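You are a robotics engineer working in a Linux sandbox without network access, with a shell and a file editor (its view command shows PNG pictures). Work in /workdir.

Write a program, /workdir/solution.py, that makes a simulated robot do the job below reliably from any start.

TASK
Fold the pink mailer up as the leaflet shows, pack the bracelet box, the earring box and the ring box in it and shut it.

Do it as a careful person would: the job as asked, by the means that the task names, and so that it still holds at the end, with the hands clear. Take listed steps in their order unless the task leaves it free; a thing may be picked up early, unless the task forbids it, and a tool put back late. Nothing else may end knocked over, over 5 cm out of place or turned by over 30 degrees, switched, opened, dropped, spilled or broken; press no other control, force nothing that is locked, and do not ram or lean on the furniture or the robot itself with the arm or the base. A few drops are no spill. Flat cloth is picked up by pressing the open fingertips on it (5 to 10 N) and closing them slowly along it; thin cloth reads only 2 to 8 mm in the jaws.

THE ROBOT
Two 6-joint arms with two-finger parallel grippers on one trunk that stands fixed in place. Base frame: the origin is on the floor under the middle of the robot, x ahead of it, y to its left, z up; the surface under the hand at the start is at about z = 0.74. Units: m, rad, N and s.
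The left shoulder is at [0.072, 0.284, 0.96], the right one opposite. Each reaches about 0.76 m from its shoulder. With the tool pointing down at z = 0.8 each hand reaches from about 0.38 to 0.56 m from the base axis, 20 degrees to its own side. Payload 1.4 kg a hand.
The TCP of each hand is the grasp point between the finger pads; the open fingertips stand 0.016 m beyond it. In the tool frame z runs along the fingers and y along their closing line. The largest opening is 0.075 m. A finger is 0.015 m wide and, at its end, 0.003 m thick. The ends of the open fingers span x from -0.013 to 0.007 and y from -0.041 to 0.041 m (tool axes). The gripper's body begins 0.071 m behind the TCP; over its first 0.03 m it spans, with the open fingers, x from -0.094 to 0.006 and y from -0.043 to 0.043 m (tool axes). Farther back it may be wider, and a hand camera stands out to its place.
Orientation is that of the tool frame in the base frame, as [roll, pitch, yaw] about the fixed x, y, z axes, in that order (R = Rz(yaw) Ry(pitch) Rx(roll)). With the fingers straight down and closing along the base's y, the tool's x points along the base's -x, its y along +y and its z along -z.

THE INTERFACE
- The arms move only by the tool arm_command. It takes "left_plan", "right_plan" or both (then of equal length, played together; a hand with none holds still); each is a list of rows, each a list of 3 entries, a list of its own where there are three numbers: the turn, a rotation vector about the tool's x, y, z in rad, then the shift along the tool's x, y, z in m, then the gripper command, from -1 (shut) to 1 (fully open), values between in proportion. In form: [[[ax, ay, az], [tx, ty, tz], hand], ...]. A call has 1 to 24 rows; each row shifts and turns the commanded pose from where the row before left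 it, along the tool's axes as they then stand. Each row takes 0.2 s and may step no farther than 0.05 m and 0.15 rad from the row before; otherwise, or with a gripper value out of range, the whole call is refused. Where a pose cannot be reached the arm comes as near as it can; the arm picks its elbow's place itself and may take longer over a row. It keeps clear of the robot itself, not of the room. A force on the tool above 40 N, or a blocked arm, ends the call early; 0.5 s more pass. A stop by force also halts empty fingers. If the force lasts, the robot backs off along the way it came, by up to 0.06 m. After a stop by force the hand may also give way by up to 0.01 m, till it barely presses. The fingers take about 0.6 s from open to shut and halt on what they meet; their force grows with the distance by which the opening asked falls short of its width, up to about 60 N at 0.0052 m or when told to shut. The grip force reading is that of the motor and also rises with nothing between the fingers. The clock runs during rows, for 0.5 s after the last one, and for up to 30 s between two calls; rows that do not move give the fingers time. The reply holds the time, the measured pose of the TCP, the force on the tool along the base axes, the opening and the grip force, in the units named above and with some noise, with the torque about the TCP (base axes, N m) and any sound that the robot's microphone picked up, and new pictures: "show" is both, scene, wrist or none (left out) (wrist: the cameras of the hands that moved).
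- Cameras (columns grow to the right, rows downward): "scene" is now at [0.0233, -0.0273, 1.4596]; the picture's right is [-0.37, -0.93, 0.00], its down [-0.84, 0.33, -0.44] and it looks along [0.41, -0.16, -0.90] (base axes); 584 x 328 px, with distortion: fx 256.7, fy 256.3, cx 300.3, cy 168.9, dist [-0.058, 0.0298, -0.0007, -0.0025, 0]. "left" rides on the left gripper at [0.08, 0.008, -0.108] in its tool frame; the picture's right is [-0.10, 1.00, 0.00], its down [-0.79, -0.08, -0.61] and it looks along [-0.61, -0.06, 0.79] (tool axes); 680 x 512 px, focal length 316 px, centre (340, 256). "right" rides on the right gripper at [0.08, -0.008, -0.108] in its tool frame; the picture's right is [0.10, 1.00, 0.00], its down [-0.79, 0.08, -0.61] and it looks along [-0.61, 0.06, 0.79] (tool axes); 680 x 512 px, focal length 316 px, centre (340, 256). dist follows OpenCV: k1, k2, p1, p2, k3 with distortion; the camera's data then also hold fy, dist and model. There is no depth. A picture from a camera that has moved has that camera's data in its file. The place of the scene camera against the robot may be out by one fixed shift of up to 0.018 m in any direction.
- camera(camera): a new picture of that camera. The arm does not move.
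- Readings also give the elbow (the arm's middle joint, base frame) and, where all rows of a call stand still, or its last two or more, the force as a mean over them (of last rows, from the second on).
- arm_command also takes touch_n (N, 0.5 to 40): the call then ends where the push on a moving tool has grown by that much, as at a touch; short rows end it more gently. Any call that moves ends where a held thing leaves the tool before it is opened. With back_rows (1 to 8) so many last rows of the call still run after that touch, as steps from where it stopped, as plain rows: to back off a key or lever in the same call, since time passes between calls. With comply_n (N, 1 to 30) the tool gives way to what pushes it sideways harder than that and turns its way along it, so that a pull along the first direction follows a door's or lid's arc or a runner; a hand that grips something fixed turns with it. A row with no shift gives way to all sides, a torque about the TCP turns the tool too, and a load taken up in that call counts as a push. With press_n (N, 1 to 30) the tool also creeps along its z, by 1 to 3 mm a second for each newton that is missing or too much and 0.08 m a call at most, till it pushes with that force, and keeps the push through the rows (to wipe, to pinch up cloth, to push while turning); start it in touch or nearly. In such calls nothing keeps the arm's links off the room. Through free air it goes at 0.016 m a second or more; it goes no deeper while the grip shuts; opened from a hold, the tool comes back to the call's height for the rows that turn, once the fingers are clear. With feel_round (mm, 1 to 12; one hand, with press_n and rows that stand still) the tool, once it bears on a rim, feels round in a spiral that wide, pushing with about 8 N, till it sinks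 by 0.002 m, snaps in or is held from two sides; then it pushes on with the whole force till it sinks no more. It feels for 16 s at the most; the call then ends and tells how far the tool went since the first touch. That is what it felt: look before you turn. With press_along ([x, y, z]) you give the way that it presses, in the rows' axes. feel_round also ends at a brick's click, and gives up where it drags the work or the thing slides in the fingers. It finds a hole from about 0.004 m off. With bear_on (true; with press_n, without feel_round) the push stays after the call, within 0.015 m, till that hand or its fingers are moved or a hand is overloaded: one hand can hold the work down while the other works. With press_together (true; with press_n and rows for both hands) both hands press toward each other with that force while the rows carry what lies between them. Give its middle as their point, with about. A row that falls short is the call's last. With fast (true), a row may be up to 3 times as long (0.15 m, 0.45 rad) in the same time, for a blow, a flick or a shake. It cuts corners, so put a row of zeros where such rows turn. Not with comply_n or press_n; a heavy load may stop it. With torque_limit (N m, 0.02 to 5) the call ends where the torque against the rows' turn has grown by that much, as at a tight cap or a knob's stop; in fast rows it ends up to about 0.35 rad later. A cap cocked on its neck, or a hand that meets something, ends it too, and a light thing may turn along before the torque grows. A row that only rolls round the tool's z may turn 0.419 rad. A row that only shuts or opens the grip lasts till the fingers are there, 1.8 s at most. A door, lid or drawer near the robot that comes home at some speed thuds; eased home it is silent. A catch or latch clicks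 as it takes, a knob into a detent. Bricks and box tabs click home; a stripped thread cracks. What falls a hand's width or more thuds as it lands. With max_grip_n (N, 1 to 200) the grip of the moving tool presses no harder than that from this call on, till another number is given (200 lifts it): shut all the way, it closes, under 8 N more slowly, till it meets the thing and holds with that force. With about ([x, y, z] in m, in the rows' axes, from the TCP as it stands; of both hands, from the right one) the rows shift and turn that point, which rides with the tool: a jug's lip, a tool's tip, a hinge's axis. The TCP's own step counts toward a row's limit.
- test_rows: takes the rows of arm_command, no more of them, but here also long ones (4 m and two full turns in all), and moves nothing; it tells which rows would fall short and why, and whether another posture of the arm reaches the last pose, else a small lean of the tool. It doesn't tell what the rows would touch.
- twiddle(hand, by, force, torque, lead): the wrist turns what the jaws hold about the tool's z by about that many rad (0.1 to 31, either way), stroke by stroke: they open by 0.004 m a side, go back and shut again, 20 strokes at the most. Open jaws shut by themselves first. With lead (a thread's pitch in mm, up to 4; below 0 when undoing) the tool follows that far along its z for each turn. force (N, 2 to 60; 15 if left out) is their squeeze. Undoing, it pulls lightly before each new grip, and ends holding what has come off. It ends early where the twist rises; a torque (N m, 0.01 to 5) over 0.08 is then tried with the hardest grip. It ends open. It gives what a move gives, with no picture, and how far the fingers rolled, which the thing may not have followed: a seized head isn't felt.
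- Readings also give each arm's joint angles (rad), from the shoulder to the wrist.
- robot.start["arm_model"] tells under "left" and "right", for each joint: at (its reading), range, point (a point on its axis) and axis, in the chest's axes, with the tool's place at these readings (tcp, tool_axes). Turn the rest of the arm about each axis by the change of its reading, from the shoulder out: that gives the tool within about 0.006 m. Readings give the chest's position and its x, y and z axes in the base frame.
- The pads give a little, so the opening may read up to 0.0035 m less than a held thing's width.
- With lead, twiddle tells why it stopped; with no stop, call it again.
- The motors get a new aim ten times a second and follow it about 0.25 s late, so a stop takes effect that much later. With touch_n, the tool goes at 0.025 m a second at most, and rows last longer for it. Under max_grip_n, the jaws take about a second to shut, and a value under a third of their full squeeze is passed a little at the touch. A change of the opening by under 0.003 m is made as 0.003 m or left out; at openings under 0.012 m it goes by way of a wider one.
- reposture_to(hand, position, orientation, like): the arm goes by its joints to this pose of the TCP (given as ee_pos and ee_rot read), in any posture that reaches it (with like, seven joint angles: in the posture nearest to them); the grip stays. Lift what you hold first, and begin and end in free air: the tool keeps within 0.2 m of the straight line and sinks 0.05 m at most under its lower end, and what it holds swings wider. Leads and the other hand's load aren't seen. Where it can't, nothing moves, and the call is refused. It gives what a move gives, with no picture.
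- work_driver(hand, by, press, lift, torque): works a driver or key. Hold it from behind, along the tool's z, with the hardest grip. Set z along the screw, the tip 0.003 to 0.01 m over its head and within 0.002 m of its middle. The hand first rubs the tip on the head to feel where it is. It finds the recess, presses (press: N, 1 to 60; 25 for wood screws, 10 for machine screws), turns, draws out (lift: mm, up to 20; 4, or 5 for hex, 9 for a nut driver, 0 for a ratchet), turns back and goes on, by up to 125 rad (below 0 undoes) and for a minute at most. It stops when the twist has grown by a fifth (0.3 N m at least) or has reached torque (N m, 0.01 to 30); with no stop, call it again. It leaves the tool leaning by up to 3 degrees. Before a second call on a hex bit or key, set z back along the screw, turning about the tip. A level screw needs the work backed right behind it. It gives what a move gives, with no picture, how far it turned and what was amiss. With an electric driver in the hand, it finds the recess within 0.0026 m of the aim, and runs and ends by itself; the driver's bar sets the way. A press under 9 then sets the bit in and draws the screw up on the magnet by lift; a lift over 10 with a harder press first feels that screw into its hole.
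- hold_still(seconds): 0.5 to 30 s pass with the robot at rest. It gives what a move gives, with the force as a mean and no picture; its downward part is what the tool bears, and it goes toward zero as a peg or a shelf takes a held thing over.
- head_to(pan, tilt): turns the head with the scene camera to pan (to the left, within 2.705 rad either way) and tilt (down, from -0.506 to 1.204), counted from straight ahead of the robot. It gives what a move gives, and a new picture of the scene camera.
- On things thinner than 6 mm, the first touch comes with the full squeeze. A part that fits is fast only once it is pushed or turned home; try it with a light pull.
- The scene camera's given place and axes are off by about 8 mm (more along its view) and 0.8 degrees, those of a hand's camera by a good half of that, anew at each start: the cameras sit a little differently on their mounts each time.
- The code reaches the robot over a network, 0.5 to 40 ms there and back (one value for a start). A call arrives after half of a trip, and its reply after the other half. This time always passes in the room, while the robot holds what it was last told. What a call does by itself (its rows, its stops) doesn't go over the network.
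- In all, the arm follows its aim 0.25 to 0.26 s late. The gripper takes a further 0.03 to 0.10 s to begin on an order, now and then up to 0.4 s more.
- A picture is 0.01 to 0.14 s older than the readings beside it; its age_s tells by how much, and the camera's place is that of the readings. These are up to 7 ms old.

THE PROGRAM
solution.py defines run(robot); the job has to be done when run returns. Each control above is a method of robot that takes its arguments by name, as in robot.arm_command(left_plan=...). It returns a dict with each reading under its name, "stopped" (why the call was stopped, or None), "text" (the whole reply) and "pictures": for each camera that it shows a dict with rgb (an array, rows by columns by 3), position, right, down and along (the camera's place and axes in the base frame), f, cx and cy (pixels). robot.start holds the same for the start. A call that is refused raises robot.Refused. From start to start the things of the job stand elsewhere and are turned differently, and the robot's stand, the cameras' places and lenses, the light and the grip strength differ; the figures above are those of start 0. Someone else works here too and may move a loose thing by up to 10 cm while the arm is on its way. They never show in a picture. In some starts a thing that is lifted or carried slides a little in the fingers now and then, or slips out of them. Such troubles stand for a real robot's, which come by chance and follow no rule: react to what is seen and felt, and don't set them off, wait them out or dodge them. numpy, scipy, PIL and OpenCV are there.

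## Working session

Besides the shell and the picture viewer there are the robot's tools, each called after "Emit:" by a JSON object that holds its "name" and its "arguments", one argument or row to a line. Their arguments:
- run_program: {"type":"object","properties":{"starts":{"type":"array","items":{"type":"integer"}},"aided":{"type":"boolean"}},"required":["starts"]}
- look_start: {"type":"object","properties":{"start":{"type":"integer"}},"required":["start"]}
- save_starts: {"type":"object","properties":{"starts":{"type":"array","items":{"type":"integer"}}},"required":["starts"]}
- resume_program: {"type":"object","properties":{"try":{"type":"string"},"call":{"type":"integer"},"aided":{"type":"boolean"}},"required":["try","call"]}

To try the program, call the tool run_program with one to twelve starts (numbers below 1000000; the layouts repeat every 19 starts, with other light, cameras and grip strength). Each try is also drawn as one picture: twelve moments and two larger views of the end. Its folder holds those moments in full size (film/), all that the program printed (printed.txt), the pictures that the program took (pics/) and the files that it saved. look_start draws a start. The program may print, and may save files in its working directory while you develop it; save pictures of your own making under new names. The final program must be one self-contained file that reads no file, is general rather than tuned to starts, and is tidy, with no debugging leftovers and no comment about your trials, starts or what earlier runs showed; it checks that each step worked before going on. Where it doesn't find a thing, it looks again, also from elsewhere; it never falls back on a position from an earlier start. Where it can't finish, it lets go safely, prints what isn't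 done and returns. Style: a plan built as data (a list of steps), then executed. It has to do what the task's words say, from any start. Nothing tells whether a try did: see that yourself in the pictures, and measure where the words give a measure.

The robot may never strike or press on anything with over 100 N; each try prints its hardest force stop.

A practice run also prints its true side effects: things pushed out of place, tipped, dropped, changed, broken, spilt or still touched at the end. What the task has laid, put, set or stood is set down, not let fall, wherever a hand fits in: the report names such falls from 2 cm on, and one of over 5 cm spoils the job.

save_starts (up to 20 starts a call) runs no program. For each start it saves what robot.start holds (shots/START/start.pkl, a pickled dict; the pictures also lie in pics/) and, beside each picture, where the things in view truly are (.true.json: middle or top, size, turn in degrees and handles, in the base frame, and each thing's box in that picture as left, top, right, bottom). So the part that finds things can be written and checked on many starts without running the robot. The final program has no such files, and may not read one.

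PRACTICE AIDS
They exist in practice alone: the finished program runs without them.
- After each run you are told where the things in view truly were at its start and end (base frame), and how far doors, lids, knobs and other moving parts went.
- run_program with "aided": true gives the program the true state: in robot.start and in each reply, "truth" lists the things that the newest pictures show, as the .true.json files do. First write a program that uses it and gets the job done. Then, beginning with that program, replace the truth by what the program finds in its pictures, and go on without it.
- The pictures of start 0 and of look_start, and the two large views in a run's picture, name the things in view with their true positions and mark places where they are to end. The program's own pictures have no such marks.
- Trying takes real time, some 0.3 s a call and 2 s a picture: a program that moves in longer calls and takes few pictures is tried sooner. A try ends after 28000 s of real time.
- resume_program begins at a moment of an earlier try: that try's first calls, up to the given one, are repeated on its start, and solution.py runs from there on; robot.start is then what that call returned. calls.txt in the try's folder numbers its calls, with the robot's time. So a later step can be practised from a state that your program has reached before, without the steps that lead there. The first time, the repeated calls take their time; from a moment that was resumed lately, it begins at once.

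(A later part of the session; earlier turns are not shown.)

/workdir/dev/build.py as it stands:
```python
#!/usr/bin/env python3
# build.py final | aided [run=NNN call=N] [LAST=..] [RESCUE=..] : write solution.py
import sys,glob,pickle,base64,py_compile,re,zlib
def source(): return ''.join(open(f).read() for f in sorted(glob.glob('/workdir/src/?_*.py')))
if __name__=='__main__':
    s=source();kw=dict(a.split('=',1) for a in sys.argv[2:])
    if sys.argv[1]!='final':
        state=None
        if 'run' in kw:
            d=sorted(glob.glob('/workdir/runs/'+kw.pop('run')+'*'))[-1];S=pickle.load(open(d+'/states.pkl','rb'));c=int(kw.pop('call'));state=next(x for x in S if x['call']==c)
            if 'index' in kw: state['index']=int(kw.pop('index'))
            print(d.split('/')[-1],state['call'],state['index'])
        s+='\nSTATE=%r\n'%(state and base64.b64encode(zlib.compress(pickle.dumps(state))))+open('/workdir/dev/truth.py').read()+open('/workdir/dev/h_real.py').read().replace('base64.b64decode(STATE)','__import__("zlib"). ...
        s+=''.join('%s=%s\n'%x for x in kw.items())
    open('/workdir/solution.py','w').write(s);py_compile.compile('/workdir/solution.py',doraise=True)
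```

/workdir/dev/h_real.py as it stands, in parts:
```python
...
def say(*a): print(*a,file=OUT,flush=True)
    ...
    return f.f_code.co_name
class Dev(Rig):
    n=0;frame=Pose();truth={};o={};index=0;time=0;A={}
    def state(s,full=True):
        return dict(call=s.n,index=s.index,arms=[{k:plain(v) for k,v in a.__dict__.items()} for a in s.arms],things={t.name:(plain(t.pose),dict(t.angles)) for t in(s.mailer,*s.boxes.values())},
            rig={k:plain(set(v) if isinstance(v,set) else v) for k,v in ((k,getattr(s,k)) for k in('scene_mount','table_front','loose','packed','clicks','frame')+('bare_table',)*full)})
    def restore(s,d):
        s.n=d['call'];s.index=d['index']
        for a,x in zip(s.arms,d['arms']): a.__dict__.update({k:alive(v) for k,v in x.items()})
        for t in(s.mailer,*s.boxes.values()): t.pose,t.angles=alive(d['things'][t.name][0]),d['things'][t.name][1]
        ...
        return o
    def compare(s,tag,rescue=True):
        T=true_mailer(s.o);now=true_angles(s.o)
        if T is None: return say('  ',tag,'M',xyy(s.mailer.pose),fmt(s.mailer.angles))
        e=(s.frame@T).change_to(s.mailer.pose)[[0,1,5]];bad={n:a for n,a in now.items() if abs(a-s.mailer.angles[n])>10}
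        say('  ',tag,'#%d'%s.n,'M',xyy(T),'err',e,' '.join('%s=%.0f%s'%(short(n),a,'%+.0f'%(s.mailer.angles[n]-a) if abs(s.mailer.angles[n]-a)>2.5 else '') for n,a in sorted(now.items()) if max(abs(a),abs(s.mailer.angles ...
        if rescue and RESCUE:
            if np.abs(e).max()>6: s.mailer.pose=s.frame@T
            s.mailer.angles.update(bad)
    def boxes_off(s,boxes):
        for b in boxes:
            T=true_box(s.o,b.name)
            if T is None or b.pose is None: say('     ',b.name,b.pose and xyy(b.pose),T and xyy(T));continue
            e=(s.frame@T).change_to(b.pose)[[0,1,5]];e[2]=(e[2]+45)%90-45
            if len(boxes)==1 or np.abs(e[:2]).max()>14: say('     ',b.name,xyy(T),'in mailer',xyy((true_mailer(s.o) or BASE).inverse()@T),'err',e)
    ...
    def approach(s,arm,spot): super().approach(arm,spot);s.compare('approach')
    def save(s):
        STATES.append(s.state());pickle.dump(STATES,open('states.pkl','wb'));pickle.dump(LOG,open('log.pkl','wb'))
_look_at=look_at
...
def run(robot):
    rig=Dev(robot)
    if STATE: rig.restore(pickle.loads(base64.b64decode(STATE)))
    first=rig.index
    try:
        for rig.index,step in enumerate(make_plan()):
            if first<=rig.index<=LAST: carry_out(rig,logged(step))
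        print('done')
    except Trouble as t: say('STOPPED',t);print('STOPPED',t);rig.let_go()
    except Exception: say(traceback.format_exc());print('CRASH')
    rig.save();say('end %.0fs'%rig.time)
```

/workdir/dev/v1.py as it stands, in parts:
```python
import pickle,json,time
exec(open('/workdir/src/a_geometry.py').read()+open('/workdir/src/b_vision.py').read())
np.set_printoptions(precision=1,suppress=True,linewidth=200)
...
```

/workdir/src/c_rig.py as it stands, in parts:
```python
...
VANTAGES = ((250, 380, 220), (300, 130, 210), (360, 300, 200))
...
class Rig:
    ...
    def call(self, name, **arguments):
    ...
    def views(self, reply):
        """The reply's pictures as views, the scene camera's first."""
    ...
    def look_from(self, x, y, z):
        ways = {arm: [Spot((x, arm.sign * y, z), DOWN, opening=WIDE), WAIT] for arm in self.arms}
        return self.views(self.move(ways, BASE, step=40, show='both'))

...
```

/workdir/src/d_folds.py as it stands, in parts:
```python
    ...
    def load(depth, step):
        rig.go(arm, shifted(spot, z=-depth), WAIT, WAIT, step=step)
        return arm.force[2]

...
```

Emit:
{"name": "run_program", "arguments": {
  "starts": [1,6,15],
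  "aided": true
}}

```text
start 1: the program ran to its end; ended at 49 s after 17 calls; force stops 0; side effects: none; picture: runs/067_start1/film.png
truly, at the start (base frame, m): pink mailer middle [0.341, -0.065, 0.741], turned -111.0 degrees; bracelet box middle [0.416, -0.369, 0.749], turned -91.0 degrees; pink mailer inside top [0.345, -0.066, 0.743], turned -111.0 degrees; earring box middle [0.335, -0.333, 0.749], turned -118.0 degrees; ring box middle [0.391, 0.274, 0.75], turned -70.0 degrees; pink mailer left front ear middle [0.301, 0.073, 0.741], turned to -0.0 degrees (shut 90.0, open 0.0); pink mailer front wall middle [0.26, -0.034, 0.741], turned to 0.0 degrees (shut 90.0, open 0.0); pink mailer left outer wall middle [0.384, 0.051, 0.741], turned to -0.0 degrees (shut 90.0, open 0.0); pink mailer left wall top middle [0.396, 0.083, 0.741], turned to 0.0 degrees (shut 90.0, open 0.0); pink mailer left inner wall middle [0.408, 0.114, 0.741], turned to 0.0 degrees (shut 90.0, open 0.0); pink mailer left back ear middle [0.461, 0.013, 0.741], turned to 0.0 degrees (shut 90.0, open 0.0); pink mailer right front ear middle [0.22, -0.142, 0.741], turned to -0.0 degrees (shut 90.0, open 0.0); pink mailer right inner wall middle [0.274, -0.244, 0.741], turned to 0.0 degrees (shut 90.0, open 0.0); pink mailer right wall top middle [0.285, -0.212, 0.741], turned to 0.0 degrees (shut 90.0, open 0.0); pink mailer back wall middle [0.423, -0.095, 0.741], turned to -0.0 degrees (shut 90.0, open 0.0); pink mailer right outer wall middle [0.297, -0.181, 0.741], turned to -0.0 degrees (shut 90.0, open 0.0)
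truly, at the end (base frame, m): pink mailer middle [0.341, -0.065, 0.741], turned -111.0 degrees; bracelet box middle [0.416, -0.369, 0.749], turned -91.0 degrees; pink mailer inside top [0.345, -0.066, 0.743], turned -111.0 degrees; earring box middle [0.335, -0.333, 0.749], turned -118.0 degrees; ring box middle [0.391, 0.274, 0.75], turned -70.0 degrees; pink mailer right inner wall middle [0.274, -0.244, 0.741], turned to 0.0 degrees (shut 90.0, open 0.0); pink mailer right wall top middle [0.285, -0.212, 0.741], turned to 0.0 degrees (shut 90.0, open 0.0); pink mailer right outer wall middle [0.297, -0.181, 0.741], turned to -0.0 degrees (shut 90.0, open 0.0); pink mailer right back ear middle [0.381, -0.202, 0.741], turned to 0.0 degrees (shut 90.0, open 0.0); pink mailer right front ear middle [0.22, -0.142, 0.741], turned to -0.0 degrees (shut 90.0, open 0.0); pink mailer right lid wing middle [0.466, -0.223, 0.741], turned to 0.0 degrees (shut 90.0, open 0.0); pink mailer left inner wall middle [0.408, 0.114, 0.741], turned to 0.0 degrees (shut 90.0, open 0.0); pink mailer back wall middle [0.423, -0.095, 0.741], turned to -0.0 degrees (shut 90.0, open 0.0); pink mailer left front ear middle [0.301, 0.073, 0.741], turned to -0.0 degrees (shut 90.0, open 0.0); pink mailer front wall middle [0.26, -0.034, 0.741], turned to 0.0 degrees (shut 90.0, open 0.0); pink mailer left wall top middle [0.396, 0.083, 0.741], turned to 0.0 degrees (shut 90.0, open 0.0)
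truly, parts that move: pink mailer left front ear turns from 90 (shut) to 0 (open) degrees: -0 at the start, -0 to -0 on the way, -0 at the end; pink mailer front wall turns from 90 (shut) to 0 (open) degrees: 0 at the start, 0 to 0 on the way, 0 at the end; pink mailer left outer wall turns from 90 (shut) to 0 (open) degrees: -0 at the start, -0 to -0 on the way, -0 at the end; pink mailer left wall top turns from 90 (shut) to 0 (open) degrees: 0 at the start, 0 to 0 on the way, 0 at the end; pink mailer left inner wall turns from 90 (shut) to 0 (open) degrees: 0 at the start, 0 to 0 on the way, 0 at the end; pink mailer left back ear turns from 90 (shut) to 0 (open) degrees: 0 at the start, 0 to 0 on the way, 0 at the end; pink mailer right front ear turns from 90 (shut) to 0 (open) degrees: -0 at the start, -0 to -0 on the way, -0 at the end; pink mailer right inner wall turns from 90 (shut) to 0 (open) degrees: 0 at the start, 0 to 0 on the way, 0 at the end
CRASH

start 6: the program ran to its end; ended at 48 s after 17 calls; force stops 0; side effects: none; picture: runs/067_start6/film.png
truly, at the start (base frame, m): pink mailer middle [0.369, -0.006, 0.741], turned -73.0 degrees; bracelet box middle [0.476, -0.264, 0.749], turned -158.0 degrees; pink mailer inside top [0.372, -0.005, 0.743], turned -73.0 degrees; earring box middle [0.371, -0.292, 0.749], turned -89.0 degrees; ring box middle [0.453, 0.357, 0.75], turned -104.0 degrees; pink mailer left wall top middle [0.322, 0.144, 0.741], turned to 0.0 degrees (shut 90.0, open 0.0); pink mailer left outer wall middle [0.332, 0.112, 0.741], turned to -0.0 degrees (shut 90.0, open 0.0); pink mailer left inner wall middle [0.312, 0.176, 0.741], turned to 0.0 degrees (shut 90.0, open 0.0); pink mailer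 left front ear middle [0.253, 0.078, 0.741], turned to -0.0 degrees (shut 90.0, open 0.0); pink mailer left back ear middle [0.416, 0.129, 0.741], turned to 0.0 degrees (shut 90.0, open 0.0); pink mailer right front ear middle [0.321, -0.142, 0.741], turned to -0.0 degrees (shut 90.0, open 0.0); pink mailer right inner wall middle [0.426, -0.189, 0.741], turned to 0.0 degrees (shut 90.0, open 0.0); pink mailer right wall top middle [0.416, -0.157, 0.741], turned to 0.0 degrees (shut 90.0, open 0.0); pink mailer right outer wall middle [0.406, -0.125, 0.741], turned to -0.0 degrees (shut 90.0, open 0.0); pink mailer front wall middle [0.286, -0.032, 0.741], turned to 0.0 degrees (shut 90.0, open 0.0); pink mailer back wall middle [0.452, 0.019, 0.741], turned to -0.0 degrees (shut 90.0, open 0.0)
truly, at the end (base frame, m): pink mailer middle [0.369, -0.006, 0.741], turned -73.0 degrees; bracelet box middle [0.476, -0.264, 0.749], turned -158.0 degrees; pink mailer inside top [0.372, -0.005, 0.743], turned -73.0 degrees; earring box middle [0.371, -0.292, 0.749], turned -89.0 degrees; ring box middle [0.453, 0.357, 0.75], turned -104.0 degrees; pink mailer left inner wall middle [0.312, 0.176, 0.741], turned to 0.0 degrees (shut 90.0, open 0.0); pink mailer left wall top middle [0.322, 0.144, 0.741], turned to 0.0 degrees (shut 90.0, open 0.0); pink mailer right front ear middle [0.321, -0.142, 0.741], turned to -0.0 degrees (shut 90.0, open 0.0); pink mailer right inner wall middle [0.426, -0.189, 0.741], turned to 0.0 degrees (shut 90.0, open 0.0); pink mailer left outer wall middle [0.332, 0.112, 0.741], turned to -0.0 degrees (shut 90.0, open 0.0); pink mailer right wall top middle [0.416, -0.157, 0.741], turned to 0.0 degrees (shut 90.0, open 0.0); pink mailer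 left front ear middle [0.253, 0.078, 0.741], turned to -0.0 degrees (shut 90.0, open 0.0); pink mailer left back ear middle [0.416, 0.129, 0.741], turned to 0.0 degrees (shut 90.0, open 0.0); pink mailer right outer wall middle [0.406, -0.125, 0.741], turned to -0.0 degrees (shut 90.0, open 0.0); pink mailer left lid wing middle [0.503, 0.145, 0.741], turned to 0.0 degrees (shut 90.0, open 0.0); pink mailer front wall middle [0.286, -0.032, 0.741], turned to 0.0 degrees (shut 90.0, open 0.0)
truly, parts that move: pink mailer left wall top turns from 90 (shut) to 0 (open) degrees: 0 at the start, 0 to 0 on the way, 0 at the end; pink mailer left outer wall turns from 90 (shut) to 0 (open) degrees: -0 at the start, -0 to -0 on the way, -0 at the end; pink mailer left inner wall turns from 90 (shut) to 0 (open) degrees: 0 at the start, 0 to 0 on the way, 0 at the end; pink mailer left front ear turns from 90 (shut) to 0 (open) degrees: -0 at the start, -0 to -0 on the way, -0 at the end; pink mailer left back ear turns from 90 (shut) to 0 (open) degrees: 0 at the start, 0 to 0 on the way, 0 at the end; pink mailer right front ear turns from 90 (shut) to 0 (open) degrees: -0 at the start, -0 to -0 on the way, -0 at the end; pink mailer right inner wall turns from 90 (shut) to 0 (open) degrees: 0 at the start, 0 to 0 on the way, 0 at the end; pink mailer right wall top turns from 90 (shut) to 0 (open) degrees: 0 at the start, 0 to 0 on the way, 0 at the end
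CRASH

start 15: the program ran to its end; ended at 48 s after 17 calls; force stops 0; side effects: none; picture: runs/067_start15/film.png
truly, at the start (base frame, m): pink mailer middle [0.319, 0.062, 0.741], turned -74.0 degrees; bracelet box middle [0.452, -0.194, 0.749], turned 165.0 degrees; pink mailer inside top [0.323, 0.063, 0.743], turned -74.0 degrees; earring box middle [0.325, -0.237, 0.749], turned -100.0 degrees; ring box middle [0.396, 0.394, 0.75], turned -91.0 degrees; pink mailer right inner wall middle [0.371, -0.122, 0.741], turned to 0.0 degrees (shut 90.0, open 0.0); pink mailer right wall top middle [0.362, -0.09, 0.741], turned to 0.0 degrees (shut 90.0, open 0.0); pink mailer right front ear middle [0.268, -0.072, 0.741], turned to -0.0 degrees (shut 90.0, open 0.0); pink mailer right outer wall middle [0.353, -0.058, 0.741], turned to -0.0 degrees (shut 90.0, open 0.0); pink mailer left outer wall middle [0.286, 0.181, 0.741], turned to -0.0 degrees (shut 90.0, open 0.0); pink mailer left wall top middle [0.277, 0.214, 0.741], turned to 0.0 degrees (shut 90.0, open 0.0); pink mailer right back ear middle [0.433, -0.026, 0.741], turned to 0.0 degrees (shut 90.0, open 0.0); pink mailer left front ear middle [0.206, 0.149, 0.741], turned to -0.0 degrees (shut 90.0, open 0.0); pink mailer left inner wall middle [0.268, 0.246, 0.741], turned to 0.0 degrees (shut 90.0, open 0.0); pink mailer left back ear middle [0.371, 0.196, 0.741], turned to 0.0 degrees (shut 90.0, open 0.0); pink mailer front wall middle [0.236, 0.039, 0.741], turned to 0.0 degrees (shut 90.0, open 0.0)
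truly, at the end (base frame, m): pink mailer middle [0.319, 0.062, 0.741], turned -74.0 degrees; bracelet box middle [0.452, -0.194, 0.749], turned 165.0 degrees; pink mailer inside top [0.323, 0.063, 0.743], turned -74.0 degrees; earring box middle [0.325, -0.237, 0.749], turned -100.0 degrees; ring box middle [0.396, 0.394, 0.75], turned -91.0 degrees; pink mailer left inner wall middle [0.268, 0.246, 0.741], turned to 0.0 degrees (shut 90.0, open 0.0); pink mailer left wall top middle [0.277, 0.214, 0.741], turned to 0.0 degrees (shut 90.0, open 0.0); pink mailer left outer wall middle [0.286, 0.181, 0.741], turned to -0.0 degrees (shut 90.0, open 0.0); pink mailer left back ear middle [0.371, 0.196, 0.741], turned to 0.0 degrees (shut 90.0, open 0.0); pink mailer left front ear middle [0.206, 0.149, 0.741], turned to -0.0 degrees (shut 90.0, open 0.0); pink mailer right inner wall middle [0.371, -0.122, 0.741], turned to 0.0 degrees (shut 90.0, open 0.0); pink mailer left lid wing middle [0.458, 0.209, 0.741], turned to 0.0 degrees (shut 90.0, open 0.0); pink mailer right front ear middle [0.268, -0.072, 0.741], turned to -0.0 degrees (shut 90.0, open 0.0); pink mailer right wall top middle [0.362, -0.09, 0.741], turned to 0.0 degrees (shut 90.0, open 0.0); pink mailer right outer wall middle [0.353, -0.058, 0.741], turned to -0.0 degrees (shut 90.0, open 0.0); pink mailer back wall middle [0.403, 0.085, 0.741], turned to -0.0 degrees (shut 90.0, open 0.0)
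truly, parts that move: pink mailer right inner wall turns from 90 (shut) to 0 (open) degrees: 0 at the start, 0 to 0 on the way, 0 at the end; pink mailer right wall top turns from 90 (shut) to 0 (open) degrees: 0 at the start, 0 to 0 on the way, 0 at the end; pink mailer right front ear turns from 90 (shut) to 0 (open) degrees: -0 at the start, -0 to -0 on the way, -0 at the end; pink mailer right outer wall turns from 90 (shut) to 0 (open) degrees: -0 at the start, -0 to -0 on the way, -0 at the end; pink mailer left outer wall turns from 90 (shut) to 0 (open) degrees: -0 at the start, -0 to -0 on the way, -0 at the end; pink mailer left wall top turns from 90 (shut) to 0 (open) degrees: 0 at the start, 0 to 0 on the way, 0 at the end; pink mailer right back ear turns from 90 (shut) to 0 (open) degrees: 0 at the start, 0 to 0 on the way, 0 at the end; pink mailer left front ear turns from 90 (shut) to 0 (open) degrees: -0 at the start, -0 to -0 on the way, -0 at the end
CRASH
```

```bash
cd /workdir; cat runs/067_start1/dev.txt; cat /tmp/loc.txt
```

```text
   0s #0 [0] find the mailer and the boxes (try 0)
    1 1s get_bearings head s 
    2 4s find  l(250,381,220) F(-2,-1,-2) w75 r(248,-379,220) F(3,0,2) w75 s+r+l 
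    3 8s calibrate  l(0,117,151) F(-1,0,2) w75 l 
    4 10s calibrate  l(-4,182,110) F(3,0,1) w75 l 
    5 14s calibrate  l(-39,102,130) F(-2,2,-1) w75 l 
    6 16s calibrate  l(1,87,131) F(-4,4,0) w75 l 
    7 20s calibrate  l(-20,111,118) F(5,-2,-1) w75 l 
    8 24s calibrate  l(-37,125,99) F(1,1,0) w75 l 
    9 27s calibrate  l(-241,396,220) F(-5,-2,-3) w75  
    10 30s calibrate  r(40,7,150) F(-6,-4,-2) w75 r 
    11 32s calibrate  r(80,-45,110) F(0,0,2) w75 r 
    12 35s calibrate  r(2,-8,130) F(-3,-3,-1) w75 r 
    13 38s calibrate  r(22,30,130) F(-3,-1,-2) w75 r 
    14 42s calibrate  r(22,-2,118) F(4,2,-1) w75 r 
    15 46s calibrate  r(19,-24,98) F(5,0,-1) w75 r 
    16 48s calibrate  r(24,-314,220) F(-3,1,-2) w75  
Traceback (most recent call last):
  File "solution.py", line 1752, in run
    if first<=rig.index<=LAST: carry_out(rig,logged(step))
                               ~~~~~~~~~^^^^^^^^^^^^^^^^^^
  File "solution.py", line 1634, in carry_out
    step.action(rig)
    ~~~~~~~~~~~^^^^^
  File "solution.py", line 1739, in action
    try: step.action(rig)
         ~~~~~~~~~~~^^^^^
  File "solution.py", line 1365, in get_bearings
    scene = rig.views(rig.call('camera', camera='scene'))[0]
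                      ~~~~~~~~^^^^^^^^^^^^^^^^^^^^^^^^^^
  File "solution.py", line 1700, in call
    o=super().call(name,**k);s.n+=1;s.time=o.get('time_s',s.time)
  File "solution.py", line 625, in call
    arm.take(reply)
    ~~~~~~~~^^^^^^^
  File "solution.py", line 494, in take
    rot = Rotation.from_euler('xyz', reply[self.side + '_ee_rot']).as_matrix()
                                     ~~~~~^^^^^^^^^^^^^^^^^^^^^^^
KeyError: 'left_ee_rot'

end 48s
```

```bash
cd /workdir; cat > dev/ed.py <<'EOF'
def sub(f,a,b,n=1):
    f={'a':'a_geometry','b':'b_vision','c':'c_rig','d':'d_folds','e':'e_plan'}.get(f,f);f=f if '/' in f else '/workdir/src/%s.py'%f
    s=open(f).read();assert s.count(a)==1 or n==0 and s.count(a),(f,s.count(a),a);open(f,'w').write(s.replace(a,b))
EOF
cd dev; python3 - <<'EOF'
from ed import sub
sub('e',"scene = rig.views(rig.call('camera', camera='scene'))[0]","scene = rig.look_from(*VANTAGES[0])[0]")
EOF
python3 - <<'EOF'
import pickle,numpy as np
np.set_printoptions(precision=1,suppress=True,linewidth=200)
for k in(1,6,15):
    S=pickle.load(open(f'/workdir/runs/067_start{k}/states.pkl','rb'))[-1]
    for a in S['arms']: print(k,a['errors'])
    print(S['things']['mailer'][0][1])
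EOF
sleep 100; cat /tmp/all_*.txt | head -0; for k in 3 4 9 11 17 5; do echo == $k; cat /tmp/all_$k.txt; done
```

```text
1 [  0.8  -0.5  -0.4   2.5   1.8   3.5   7.9 -10.8  -2.7   2.7   0.3   3.5  -0.2  -0.3   0.2]
1 [  0.   -0.5   0.1   3.7   0.2  -3.4  15.2 -10.5  -3.5   8.7  -0.5  -0.9  -0.   -0.   -0.1]
[337.7 -76.5 740. ]
6 [ 0.7 -0.9 -0.1  5.4 -0.3  4.6 27.2 11.2 -5.3 -0.6  1.4  5.5  0.4 -0.3  0.3]
6 [ 1.1 -0.6 -0.3  1.3  3.  -1.3 10.1  6.6 -2.3  0.7  1.6  2.4  0.2 -0.1 -0.4]
[371.3  -2.5 740. ]
15 [-0.1 -0.3  0.  -2.9 -1.3 -3.6 -0.7 -9.1  2.3 -2.1  0.   3.8 -0.   0.3  0.2]
15 [ 1.  -0.8 -0.3  1.4  4.2  0.2 13.  -5.2 -2.8 -4.5  3.5  1.8 -0.  -0.3 -0.1]
[327.   51.4 740. ]
== 3
   3  36s move the boxes out of the way: M363,-55,23  Rm0~box0 Rm0~box1 Rm1~box0 Rm1~box1 Rp0~box0 Rp0~box1 Rp1~box0 Rp1~box1 491,-416,0 356,-386,90 468,261,89
  40  16s lift an edge to pull by: M364,-57,23 Li=9
  58  16s lift an edge to pull by: M364,-59,23 Li=24
  77   9s slide the mailer into place: M359,-36,-9 Li=26 Lcam~KEEP
  88  17s lift the edge of the right inner wall: M359,-34,-9 Li=25 Ri=7
 107  17s lift the edge of the right inner wall: M359,-34,-8 Li=25 Ri=27
end 125s real 33s
== 4
   3  36s move the boxes out of the way: M443,-67,-15  Rm0~box0 Rm0~box1 Rm1~box0 Rm1~box1 Rp0~box0 Rp0~box1 Rp1~box0 Rp1~box1 490,-415,0 356,-386,-90 452,310,62
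  40  17s lift an edge to pull by: M443,-68,-15 Li=5
  59  17s lift an edge to pull by: M442,-68,-15 Li=10
  78  17s lift an edge to pull by: M442,-69,-16 Li=17
  97   9s slide the mailer into place: M373,-45,-4 Li=17
 108   8s slide the mailer into place: M359,-45,-8 Li=17
 117  17s lift the edge of the right inner wall: M360,-44,-8 Li=17 Ri=8
 136  17s lift the edge of the right inner wall: M359,-44,-7 Li=17 Ri=27
end 155s real 38s
== 9
   3  36s move the boxes out of the way: M367,22,31  Rm0~box0 Rm0~box1 Rm1~box0 Rm1~box1 Rp0~box0 Rp0~box1 Rp1~box0 Rp1~box1 431,-416,0 280,-341,-90 409,324,-74
  40  16s lift an edge to pull by: M368,20,31 Li=8
  59  16s lift an edge to pull by: M369,18,31 Li=25
  77  11s slide the mailer into place: M325,-34,-8 Li=27 Lcam~KEEP
  90  16s lift the edge of the right inner wall: M325,-33,-8 Li=27 Ri=7
 108  16s lift the edge of the right inner wall: M325,-32,-8 Li=27 Ri=26
end 126s real 34s
== 11
   3  36s move the boxes out of the way: M450,103,-3  Rm0~box0 Rm0~box1 Rm1~box0 Rm1~box1 Rp0~box0 Rp0~box1 Rp1~box0 Rp1~box1 475,-417,0 311,-340,90 450,364,-84
  40  17s lift an edge to pull by: M450,104,-3 Ri=4
  59  17s lift an edge to pull by: M450,105,-3 Ri=10
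  79  17s lift an edge to pull by: M450,106,-2 Ri=15
  98  10s slide the mailer into place: M375,-18,-15 Ri=17
 110   8s slide the mailer into place: M363,-17,-12 Ri=17
 119  19s lift the edge of the left inner wall: M363,-14,-12 Li=10 Ri=17
 140  19s lift the edge of the left inner wall: M362,-14,-13 Li=28 Ri=17
end 161s real 42s
== 17
   3  38s move the boxes out of the way: M325,25,-35  Rm0~box0 Rm0~box1 Rm1~box0 Rm1~box1 Rp0~box0 Rp0~box1 Rp1~box0 Rp1~box1 326,-386,45 236,-326,-90 347,302,-71
  42  19s lift an edge to pull by: M326,27,-36 Li=3
  63  19s lift an edge to pull by: M325,28,-36 Li=18
  84  10s slide the mailer into place: M322,-37,-10 Li=23
  96  16s lift the edge of the right inner wall: M323,-36,-10 Li=23 Ri=8
 113  16s lift the edge of the right inner wall: M322,-34,-10 Li=23 Ri=26
end 131s real 38s
== 5
   3  21s move the boxes out of the way: M308,-196,16  Lm0~box2 Lm1~box2 Lp0~box2 Lp1~box2 381,-471,53 257,-435,-73 297,275,180
  25  18s lift an edge to pull by: M309,-199,16 Li=3
  46  18s lift an edge to pull by: M310,-201,16 Li=8
  66  18s lift an edge to pull by: M310,-203,16 Li=16
  87  12s slide the mailer into place: M316,-44,-11 Li=16 Lcam~KEEP
 100  16s lift the edge of the right inner wall: M317,-43,-11 Li=16 Ri=8
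 118  16s lift the edge of the right inner wall: M316,-41,-10 Li=16 Ri=27
end 136s real 40s
```

```bash
cd /workdir/dev; ./build.py aided
```

```text
(no output)
```

Emit:
{"name": "run_program", "arguments": {
  "starts": [1,6,15,4,9],
  "aided": true
}}

```text
start 1: the program ran to its end; ended at 55 s after 20 calls; force stops 0; side effects: none; picture: runs/068_start1/film.png
truly, at the start (base frame, m): pink mailer middle [0.341, -0.065, 0.741], turned -111.0 degrees; bracelet box middle [0.416, -0.369, 0.749], turned -91.0 degrees; pink mailer inside top [0.345, -0.066, 0.743], turned -111.0 degrees; earring box middle [0.335, -0.333, 0.749], turned -118.0 degrees; ring box middle [0.391, 0.274, 0.75], turned -70.0 degrees; pink mailer left front ear middle [0.301, 0.073, 0.741], turned to -0.0 degrees (shut 90.0, open 0.0); pink mailer front wall middle [0.26, -0.034, 0.741], turned to 0.0 degrees (shut 90.0, open 0.0); pink mailer left outer wall middle [0.384, 0.051, 0.741], turned to -0.0 degrees (shut 90.0, open 0.0); pink mailer left wall top middle [0.396, 0.083, 0.741], turned to 0.0 degrees (shut 90.0, open 0.0); pink mailer left inner wall middle [0.408, 0.114, 0.741], turned to 0.0 degrees (shut 90.0, open 0.0); pink mailer left back ear middle [0.461, 0.013, 0.741], turned to 0.0 degrees (shut 90.0, open 0.0); pink mailer right front ear middle [0.22, -0.142, 0.741], turned to -0.0 degrees (shut 90.0, open 0.0); pink mailer right inner wall middle [0.274, -0.244, 0.741], turned to 0.0 degrees (shut 90.0, open 0.0); pink mailer right wall top middle [0.285, -0.212, 0.741], turned to 0.0 degrees (shut 90.0, open 0.0); pink mailer back wall middle [0.423, -0.095, 0.741], turned to -0.0 degrees (shut 90.0, open 0.0); pink mailer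 right outer wall middle [0.297, -0.181, 0.741], turned to -0.0 degrees (shut 90.0, open 0.0)
truly, at the end (base frame, m): pink mailer middle [0.341, -0.065, 0.741], turned -111.0 degrees; bracelet box middle [0.416, -0.369, 0.749], turned -91.0 degrees; pink mailer inside top [0.345, -0.066, 0.743], turned -111.0 degrees; earring box middle [0.335, -0.333, 0.749], turned -118.0 degrees; ring box middle [0.391, 0.274, 0.75], turned -70.0 degrees; pink mailer right inner wall middle [0.274, -0.244, 0.741], turned to 0.0 degrees (shut 90.0, open 0.0); pink mailer left inner wall middle [0.408, 0.114, 0.741], turned to 0.0 degrees (shut 90.0, open 0.0); pink mailer right wall top middle [0.285, -0.212, 0.741], turned to 0.0 degrees (shut 90.0, open 0.0); pink mailer left wall top middle [0.396, 0.083, 0.741], turned to 0.0 degrees (shut 90.0, open 0.0); pink mailer right outer wall middle [0.297, -0.181, 0.741], turned to -0.0 degrees (shut 90.0, open 0.0); pink mailer left outer wall middle [0.384, 0.051, 0.741], turned to -0.0 degrees (shut 90.0, open 0.0); pink mailer left front ear middle [0.301, 0.073, 0.741], turned to -0.0 degrees (shut 90.0, open 0.0); pink mailer right back ear middle [0.381, -0.202, 0.741], turned to 0.0 degrees (shut 90.0, open 0.0); pink mailer right front ear middle [0.22, -0.142, 0.741], turned to -0.0 degrees (shut 90.0, open 0.0); pink mailer left back ear middle [0.461, 0.013, 0.741], turned to 0.0 degrees (shut 90.0, open 0.0); pink mailer right lid wing middle [0.466, -0.223, 0.741], turned to 0.0 degrees (shut 90.0, open 0.0)
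truly, parts that move: pink mailer left front ear turns from 90 (shut) to 0 (open) degrees: -0 at the start, -0 to -0 on the way, -0 at the end; pink mailer front wall turns from 90 (shut) to 0 (open) degrees: 0 at the start, 0 to 0 on the way, 0 at the end; pink mailer left outer wall turns from 90 (shut) to 0 (open) degrees: -0 at the start, -0 to -0 on the way, -0 at the end; pink mailer left wall top turns from 90 (shut) to 0 (open) degrees: 0 at the start, 0 to 0 on the way, 0 at the end; pink mailer left inner wall turns from 90 (shut) to 0 (open) degrees: 0 at the start, 0 to 0 on the way, 0 at the end; pink mailer left back ear turns from 90 (shut) to 0 (open) degrees: 0 at the start, 0 to 0 on the way, 0 at the end; pink mailer right front ear turns from 90 (shut) to 0 (open) degrees: -0 at the start, -0 to -0 on the way, -0 at the end; pink mailer right inner wall turns from 90 (shut) to 0 (open) degrees: 0 at the start, 0 to 0 on the way, 0 at the end
CRASH

start 6: the program ran to its end; ended at 55 s after 20 calls; force stops 0; side effects: none; picture: runs/068_start6/film.png
truly, at the start (base frame, m): pink mailer middle [0.369, -0.006, 0.741], turned -73.0 degrees; bracelet box middle [0.476, -0.264, 0.749], turned -158.0 degrees; pink mailer inside top [0.372, -0.005, 0.743], turned -73.0 degrees; earring box middle [0.371, -0.292, 0.749], turned -89.0 degrees; ring box middle [0.453, 0.357, 0.75], turned -104.0 degrees; pink mailer left wall top middle [0.322, 0.144, 0.741], turned to 0.0 degrees (shut 90.0, open 0.0); pink mailer left outer wall middle [0.332, 0.112, 0.741], turned to -0.0 degrees (shut 90.0, open 0.0); pink mailer left inner wall middle [0.312, 0.176, 0.741], turned to 0.0 degrees (shut 90.0, open 0.0); pink mailer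 left front ear middle [0.253, 0.078, 0.741], turned to -0.0 degrees (shut 90.0, open 0.0); pink mailer left back ear middle [0.416, 0.129, 0.741], turned to 0.0 degrees (shut 90.0, open 0.0); pink mailer right front ear middle [0.321, -0.142, 0.741], turned to -0.0 degrees (shut 90.0, open 0.0); pink mailer right inner wall middle [0.426, -0.189, 0.741], turned to 0.0 degrees (shut 90.0, open 0.0); pink mailer right wall top middle [0.416, -0.157, 0.741], turned to 0.0 degrees (shut 90.0, open 0.0); pink mailer right outer wall middle [0.406, -0.125, 0.741], turned to -0.0 degrees (shut 90.0, open 0.0); pink mailer front wall middle [0.286, -0.032, 0.741], turned to 0.0 degrees (shut 90.0, open 0.0); pink mailer back wall middle [0.452, 0.019, 0.741], turned to -0.0 degrees (shut 90.0, open 0.0)
truly, at the end (base frame, m): pink mailer middle [0.369, -0.006, 0.741], turned -73.0 degrees; bracelet box middle [0.476, -0.264, 0.749], turned -158.0 degrees; pink mailer inside top [0.372, -0.005, 0.743], turned -73.0 degrees; earring box middle [0.371, -0.292, 0.749], turned -89.0 degrees; ring box middle [0.453, 0.357, 0.75], turned -104.0 degrees; pink mailer left inner wall middle [0.312, 0.176, 0.741], turned to 0.0 degrees (shut 90.0, open 0.0); pink mailer right inner wall middle [0.426, -0.189, 0.741], turned to 0.0 degrees (shut 90.0, open 0.0); pink mailer left wall top middle [0.322, 0.144, 0.741], turned to 0.0 degrees (shut 90.0, open 0.0); pink mailer right wall top middle [0.416, -0.157, 0.741], turned to 0.0 degrees (shut 90.0, open 0.0); pink mailer left outer wall middle [0.332, 0.112, 0.741], turned to -0.0 degrees (shut 90.0, open 0.0); pink mailer right outer wall middle [0.406, -0.125, 0.741], turned to -0.0 degrees (shut 90.0, open 0.0); pink mailer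 right front ear middle [0.321, -0.142, 0.741], turned to -0.0 degrees (shut 90.0, open 0.0); pink mailer left back ear middle [0.416, 0.129, 0.741], turned to 0.0 degrees (shut 90.0, open 0.0); pink mailer left front ear middle [0.253, 0.078, 0.741], turned to -0.0 degrees (shut 90.0, open 0.0); pink mailer right back ear middle [0.485, -0.091, 0.741], turned to 0.0 degrees (shut 90.0, open 0.0); pink mailer left lid wing middle [0.503, 0.145, 0.741], turned to 0.0 degrees (shut 90.0, open 0.0)
truly, parts that move: pink mailer left wall top turns from 90 (shut) to 0 (open) degrees: 0 at the start, 0 to 0 on the way, 0 at the end; pink mailer left outer wall turns from 90 (shut) to 0 (open) degrees: -0 at the start, -0 to -0 on the way, -0 at the end; pink mailer left inner wall turns from 90 (shut) to 0 (open) degrees: 0 at the start, 0 to 0 on the way, 0 at the end; pink mailer left front ear turns from 90 (shut) to 0 (open) degrees: -0 at the start, -0 to -0 on the way, -0 at the end; pink mailer left back ear turns from 90 (shut) to 0 (open) degrees: 0 at the start, 0 to 0 on the way, 0 at the end; pink mailer right front ear turns from 90 (shut) to 0 (open) degrees: -0 at the start, -0 to -0 on the way, -0 at the end; pink mailer right inner wall turns from 90 (shut) to 0 (open) degrees: 0 at the start, 0 to 0 on the way, 0 at the end; pink mailer right wall top turns from 90 (shut) to 0 (open) degrees: 0 at the start, 0 to 0 on the way, 0 at the end
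CRASH

start 15: the program ran to its end; ended at 54 s after 20 calls; force stops 0; side effects: none; picture: runs/068_start15/film.png
truly, at the start (base frame, m): pink mailer middle [0.319, 0.062, 0.741], turned -74.0 degrees; bracelet box middle [0.452, -0.194, 0.749], turned 165.0 degrees; pink mailer inside top [0.323, 0.063, 0.743], turned -74.0 degrees; earring box middle [0.325, -0.237, 0.749], turned -100.0 degrees; ring box middle [0.396, 0.394, 0.75], turned -91.0 degrees; pink mailer right inner wall middle [0.371, -0.122, 0.741], turned to 0.0 degrees (shut 90.0, open 0.0); pink mailer right wall top middle [0.362, -0.09, 0.741], turned to 0.0 degrees (shut 90.0, open 0.0); pink mailer right front ear middle [0.268, -0.072, 0.741], turned to -0.0 degrees (shut 90.0, open 0.0); pink mailer right outer wall middle [0.353, -0.058, 0.741], turned to -0.0 degrees (shut 90.0, open 0.0); pink mailer left outer wall middle [0.286, 0.181, 0.741], turned to -0.0 degrees (shut 90.0, open 0.0); pink mailer left wall top middle [0.277, 0.214, 0.741], turned to 0.0 degrees (shut 90.0, open 0.0); pink mailer right back ear middle [0.433, -0.026, 0.741], turned to 0.0 degrees (shut 90.0, open 0.0); pink mailer left front ear middle [0.206, 0.149, 0.741], turned to -0.0 degrees (shut 90.0, open 0.0); pink mailer left inner wall middle [0.268, 0.246, 0.741], turned to 0.0 degrees (shut 90.0, open 0.0); pink mailer left back ear middle [0.371, 0.196, 0.741], turned to 0.0 degrees (shut 90.0, open 0.0); pink mailer front wall middle [0.236, 0.039, 0.741], turned to 0.0 degrees (shut 90.0, open 0.0)
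truly, at the end (base frame, m): pink mailer middle [0.319, 0.062, 0.741], turned -74.0 degrees; bracelet box middle [0.452, -0.194, 0.749], turned 165.0 degrees; pink mailer inside top [0.323, 0.063, 0.743], turned -74.0 degrees; earring box middle [0.325, -0.237, 0.749], turned -100.0 degrees; ring box middle [0.396, 0.394, 0.75], turned -91.0 degrees; pink mailer left inner wall middle [0.268, 0.246, 0.741], turned to 0.0 degrees (shut 90.0, open 0.0); pink mailer right inner wall middle [0.371, -0.122, 0.741], turned to 0.0 degrees (shut 90.0, open 0.0); pink mailer left wall top middle [0.277, 0.214, 0.741], turned to 0.0 degrees (shut 90.0, open 0.0); pink mailer right wall top middle [0.362, -0.09, 0.741], turned to 0.0 degrees (shut 90.0, open 0.0); pink mailer left outer wall middle [0.286, 0.181, 0.741], turned to -0.0 degrees (shut 90.0, open 0.0); pink mailer right outer wall middle [0.353, -0.058, 0.741], turned to -0.0 degrees (shut 90.0, open 0.0); pink mailer right front ear middle [0.268, -0.072, 0.741], turned to -0.0 degrees (shut 90.0, open 0.0); pink mailer left back ear middle [0.371, 0.196, 0.741], turned to 0.0 degrees (shut 90.0, open 0.0); pink mailer left front ear middle [0.206, 0.149, 0.741], turned to -0.0 degrees (shut 90.0, open 0.0); pink mailer right back ear middle [0.433, -0.026, 0.741], turned to 0.0 degrees (shut 90.0, open 0.0); pink mailer left lid wing middle [0.458, 0.209, 0.741], turned to 0.0 degrees (shut 90.0, open 0.0)
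truly, parts that move: pink mailer right inner wall turns from 90 (shut) to 0 (open) degrees: 0 at the start, 0 to 0 on the way, 0 at the end; pink mailer right wall top turns from 90 (shut) to 0 (open) degrees: 0 at the start, 0 to 0 on the way, 0 at the end; pink mailer right front ear turns from 90 (shut) to 0 (open) degrees: -0 at the start, -0 to -0 on the way, -0 at the end; pink mailer right outer wall turns from 90 (shut) to 0 (open) degrees: -0 at the start, -0 to -0 on the way, -0 at the end; pink mailer left outer wall turns from 90 (shut) to 0 (open) degrees: -0 at the start, -0 to -0 on the way, -0 at the end; pink mailer left wall top turns from 90 (shut) to 0 (open) degrees: 0 at the start, 0 to 0 on the way, 0 at the end; pink mailer right back ear turns from 90 (shut) to 0 (open) degrees: 0 at the start, 0 to 0 on the way, 0 at the end; pink mailer left front ear turns from 90 (shut) to 0 (open) degrees: -0 at the start, -0 to -0 on the way, -0 at the end
CRASH

start 4: the program ran to its end; ended at 55 s after 20 calls; force stops 0; side effects: none; picture: runs/068_start4/film.png
truly, at the start (base frame, m): pink mailer middle [0.443, -0.067, 0.741], turned -105.0 degrees; bracelet box middle [0.508, -0.348, 0.749], turned 109.0 degrees; pink mailer inside top [0.447, -0.068, 0.743], turned -105.0 degrees; earring box middle [0.366, -0.33, 0.749], turned -84.0 degrees; ring box middle [0.452, 0.31, 0.75], turned -118.0 degrees; pink mailer right front ear middle [0.33, -0.155, 0.741], turned to -0.0 degrees (shut 90.0, open 0.0); pink mailer right wall top middle [0.402, -0.219, 0.741], turned to 0.0 degrees (shut 90.0, open 0.0); pink mailer right outer wall middle [0.411, -0.187, 0.741], turned to -0.0 degrees (shut 90.0, open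 0.0); pink mailer right inner wall middle [0.393, -0.251, 0.741], turned to 0.0 degrees (shut 90.0, open 0.0); pink mailer front wall middle [0.36, -0.044, 0.741], turned to 0.0 degrees (shut 90.0, open 0.0); pink mailer left front ear middle [0.391, 0.066, 0.741], turned to -0.0 degrees (shut 90.0, open 0.0); pink mailer right back ear middle [0.496, -0.2, 0.741], turned to 0.0 degrees (shut 90.0, open 0.0); pink mailer left outer wall middle [0.476, 0.053, 0.741], turned to -0.0 degrees (shut 90.0, open 0.0); pink mailer back wall middle [0.528, -0.09, 0.741], turned to -0.0 degrees (shut 90.0, open 0.0); pink mailer left wall top middle [0.485, 0.085, 0.741], turned to 0.0 degrees (shut 90.0, open 0.0); pink mailer right lid wing middle [0.583, -0.214, 0.741], turned to 0.0 degrees (shut 90.0, open 0.0)
truly, at the end (base frame, m): pink mailer middle [0.443, -0.067, 0.741], turned -105.0 degrees; bracelet box middle [0.508, -0.348, 0.749], turned 109.0 degrees; pink mailer inside top [0.447, -0.068, 0.743], turned -105.0 degrees; earring box middle [0.366, -0.33, 0.749], turned -84.0 degrees; ring box middle [0.452, 0.31, 0.75], turned -118.0 degrees; pink mailer right inner wall middle [0.393, -0.251, 0.741], turned to 0.0 degrees (shut 90.0, open 0.0); pink mailer left inner wall middle [0.494, 0.117, 0.741], turned to 0.0 degrees (shut 90.0, open 0.0); pink mailer right wall top middle [0.402, -0.219, 0.741], turned to 0.0 degrees (shut 90.0, open 0.0); pink mailer left wall top middle [0.485, 0.085, 0.741], turned to 0.0 degrees (shut 90.0, open 0.0); pink mailer left front ear middle [0.391, 0.066, 0.741], turned to -0.0 degrees (shut 90.0, open 0.0); pink mailer right outer wall middle [0.411, -0.187, 0.741], turned to -0.0 degrees (shut 90.0, open 0.0);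 pink mailer left outer wall middle [0.476, 0.053, 0.741], turned to -0.0 degrees (shut 90.0, open 0.0); pink mailer right front ear middle [0.33, -0.155, 0.741], turned to -0.0 degrees (shut 90.0, open 0.0); pink mailer right back ear middle [0.496, -0.2, 0.741], turned to 0.0 degrees (shut 90.0, open 0.0); pink mailer left back ear middle [0.557, 0.021, 0.741], turned to 0.0 degrees (shut 90.0, open 0.0); pink mailer front wall middle [0.36, -0.044, 0.741], turned to 0.0 degrees (shut 90.0, open 0.0)
truly, parts that move: pink mailer right front ear turns from 90 (shut) to 0 (open) degrees: -0 at the start, -0 to -0 on the way, -0 at the end; pink mailer right wall top turns from 90 (shut) to 0 (open) degrees: 0 at the start, 0 to 0 on the way, 0 at the end; pink mailer right outer wall turns from 90 (shut) to 0 (open) degrees: -0 at the start, -0 to -0 on the way, -0 at the end; pink mailer right inner wall turns from 90 (shut) to 0 (open) degrees: 0 at the start, 0 to 0 on the way, 0 at the end; pink mailer front wall turns from 90 (shut) to 0 (open) degrees: 0 at the start, 0 to 0 on the way, 0 at the end; pink mailer left front ear turns from 90 (shut) to 0 (open) degrees: -0 at the start, -0 to -0 on the way, -0 at the end; pink mailer right back ear turns from 90 (shut) to 0 (open) degrees: 0 at the start, 0 to 0 on the way, 0 at the end; pink mailer left outer wall turns from 90 (shut) to 0 (open) degrees: -0 at the start, -0 to -0 on the way, -0 at the end
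CRASH

start 9: the program ran to its end; ended at 54 s after 20 calls; force stops 0; side effects: none; picture: runs/068_start9/film.png
truly, at the start (base frame, m): pink mailer middle [0.367, 0.022, 0.741], turned -59.0 degrees; bracelet box middle [0.43, -0.265, 0.749], turned -113.0 degrees; pink mailer inside top [0.37, 0.024, 0.743], turned -59.0 degrees; earring box middle [0.299, -0.292, 0.749], turned -76.0 degrees; ring box middle [0.409, 0.324, 0.75], turned -74.0 degrees; pink mailer right front ear middle [0.352, -0.12, 0.741], turned to -0.0 degrees (shut 90.0, open 0.0); pink mailer left outer wall middle [0.304, 0.129, 0.741], turned to -0.0 degrees (shut 90.0, open 0.0); pink mailer left wall top middle [0.286, 0.158, 0.741], turned to 0.0 degrees (shut 90.0, open 0.0); pink mailer left inner wall middle [0.269, 0.186, 0.741], turned to 0.0 degrees (shut 90.0, open 0.0); pink mailer left back ear middle [0.382, 0.165, 0.741], turned to 0.0 degrees (shut 90.0, open 0.0); pink mailer left front ear middle [0.235, 0.077, 0.741], turned to -0.0 degrees (shut 90.0, open 0.0); pink mailer right inner wall middle [0.465, -0.142, 0.741], turned to 0.0 degrees (shut 90.0, open 0.0); pink mailer right wall top middle [0.448, -0.114, 0.741], turned to 0.0 degrees (shut 90.0, open 0.0); pink mailer right outer wall middle [0.43, -0.085, 0.741], turned to -0.0 degrees (shut 90.0, open 0.0); pink mailer back wall middle [0.442, 0.067, 0.741], turned to -0.0 degrees (shut 90.0, open 0.0); pink mailer front wall middle [0.293, -0.022, 0.741], turned to 0.0 degrees (shut 90.0, open 0.0)
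truly, at the end (base frame, m): pink mailer middle [0.367, 0.022, 0.741], turned -59.0 degrees; bracelet box middle [0.43, -0.265, 0.749], turned -113.0 degrees; pink mailer inside top [0.37, 0.024, 0.743], turned -59.0 degrees; earring box middle [0.299, -0.292, 0.749], turned -76.0 degrees; ring box middle [0.409, 0.324, 0.75], turned -74.0 degrees; pink mailer left inner wall middle [0.269, 0.186, 0.741], turned to 0.0 degrees (shut 90.0, open 0.0); pink mailer left wall top middle [0.286, 0.158, 0.741], turned to 0.0 degrees (shut 90.0, open 0.0); pink mailer right inner wall middle [0.465, -0.142, 0.741], turned to 0.0 degrees (shut 90.0, open 0.0); pink mailer right front ear middle [0.352, -0.12, 0.741], turned to -0.0 degrees (shut 90.0, open 0.0); pink mailer right wall top middle [0.448, -0.114, 0.741], turned to 0.0 degrees (shut 90.0, open 0.0); pink mailer left back ear middle [0.382, 0.165, 0.741], turned to 0.0 degrees (shut 90.0, open 0.0); pink mailer left outer wall middle [0.304, 0.129, 0.741], turned to -0.0 degrees (shut 90.0, open 0.0); pink mailer right outer wall middle [0.43, -0.085, 0.741], turned to -0.0 degrees (shut 90.0, open 0.0); pink mailer left lid wing middle [0.462, 0.2, 0.741], turned to 0.0 degrees (shut 90.0, open 0.0); pink mailer left front ear middle [0.235, 0.077, 0.741], turned to -0.0 degrees (shut 90.0, open 0.0); pink mailer right back ear middle [0.499, -0.033, 0.741], turned to 0.0 degrees (shut 90.0, open 0.0)
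truly, parts that move: pink mailer right front ear turns from 90 (shut) to 0 (open) degrees: -0 at the start, -0 to -0 on the way, -0 at the end; pink mailer left outer wall turns from 90 (shut) to 0 (open) degrees: -0 at the start, -0 to -0 on the way, -0 at the end; pink mailer left wall top turns from 90 (shut) to 0 (open) degrees: 0 at the start, 0 to 0 on the way, 0 at the end; pink mailer left inner wall turns from 90 (shut) to 0 (open) degrees: 0 at the start, 0 to 0 on the way, 0 at the end; pink mailer left back ear turns from 90 (shut) to 0 (open) degrees: 0 at the start, 0 to 0 on the way, 0 at the end; pink mailer left front ear turns from 90 (shut) to 0 (open) degrees: -0 at the start, -0 to -0 on the way, -0 at the end; pink mailer right inner wall turns from 90 (shut) to 0 (open) degrees: 0 at the start, 0 to 0 on the way, 0 at the end; pink mailer right wall top turns from 90 (shut) to 0 (open) degrees: 0 at the start, 0 to 0 on the way, 0 at the end
CRASH
```

```bash
cd /workdir; tail -14 runs/068_start1/dev.txt; grep -h -A1 "frame" runs/068*/dev.txt
```

```text
    if first<=rig.index<=LAST: carry_out(rig,logged(step))
                               ~~~~~~~~~^^^^^^^^^^^^^^^^^^
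  File "solution.py", line 1639, in carry_out
    rig.survey(step.result)
    ~~~~~~~~~~^^^^^^^^^^^^^
  File "solution.py", line 1728, in survey
    s.compare('survey %.0fs'%(time.process_time()-t));s.boxes_off(s.loose_boxes());s.save();return views
    ~~~~~~~~~^^^^^^^^^^^^^^^^^^^^^^^^^^^^^^^^^^^^^^^^
  File "solution.py", line 1711, in compare
    say('  ',tag,'#%d'%s.n,'M',xyy(T),'err',e,' '.join('%s=%.0f%s'%(short(n),a,'%+.0f'%(s.mailer.angles[n]-a) if abs(s.mailer.angles[n]-a)>2.5 else '') for n,a in sorted(now.items()) if max(abs(a),abs(s.mailer.angles[n]))>2.5),'OFF'*(bool(bad) or np.abs(e).max()>6))
                                                                                                                                                                                                                                   ~~~~~^^~~~~~~~~~~~~~~~~~~~~~~~~~~~~~~~
TypeError: can't multiply sequence by non-int of type 'numpy.bool'

end 55s
   frame [-4.6 -0.7  0.3]
   front 170.0 L [ 0.7 -0.5 -0.4  2.5  1.7  3.5  6.1 -0.4 -2.5  2.6  0.1  3.4 -0.3 -0.3  0.2] R [ 0.  -0.5  0.   3.8  0.1 -3.4 13.9  0.4 -3.8  8.7 -0.4 -0.9  0.  -0.  -0.1]
--
   frame [11.9 -3.1 -0.4]
   front 205.0 L [-0.2 -0.3 -0.  -2.9 -1.4 -3.8  3.1 -2.3  2.6 -1.9 -0.1  3.9 -0.1  0.2  0.2] R [ 0.9 -0.7 -0.3  1.4  4.3  0.2 16.9  2.3 -2.5 -4.5  3.6  1.8 -0.  -0.3 -0.1]
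--
   frame [15.1  4.4  0. ]
   front 260.0 L [ 0.1 -0.4 -0.4 -2.5  1.3 -1.7  5.1  0.   0.6 -4.8  1.5  3.1  0.2 -0.1  0.1] R [ 0.5 -0.5 -0.2 -1.   0.6  4.  14.9 -0.   0.6 -1.1  2.6 -0.1 -0.1  0.2 -0.1]
--
   frame [-6.  -5.   0.4]
   front 235.0 L [ 0.6 -0.9 -0.1  5.4 -0.4  4.5 18.5  2.3 -5.8 -0.6  1.1  5.4  0.3 -0.3  0.3] R [ 1.1 -0.5 -0.5  1.4  3.  -1.2  1.5 -2.3 -2.6  0.8  1.3  2.3  0.1 -0.2 -0.5]
--
   frame [8.6 3.1 0.3]
   front 195.0 L [-0.  -0.4 -0.3 -1.2  1.4 -0.4  3.4 -1.2  0.5  2.7 -0.8 -2.9  0.1 -0.3 -0.3] R [ 0.3 -0.5  0.1  0.5 -0.2 -1.2 16.6  1.2 -0.5 -1.9 -0.5 -0.3  0.5 -0.3 -0.3]
```

```bash
cd /workdir/dev; python3 - <<'EOF'
from ed import sub
f='/workdir/dev/h_real.py'
sub(f,"'OFF'*(bool(bad) or np.abs(e).max()>6))","'OFF'*bool(bad or np.abs(e).max()>6))")
sub(f,"class Dev(Rig):","""def safe(f):
    def g(*a,**k):
        try: return f(*a,**k)
        except Exception: say(traceback.format_exc())
    return g
class Dev(Rig):""")
sub(f,"    def compare(","    @safe\n    def compare(")
sub(f,"    def boxes_off(","    @safe\n    def boxes_off(")
sub(f,"    def save(","    @safe\n    def save(")
sub(f,"except Exception: say(traceback.format_exc());print('CRASH')","except Exception: say(traceback.format_exc());print('CRASH',traceback.format_exc()[-300:])")
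EOF
./build.py aided
```

```text
(no output)
```

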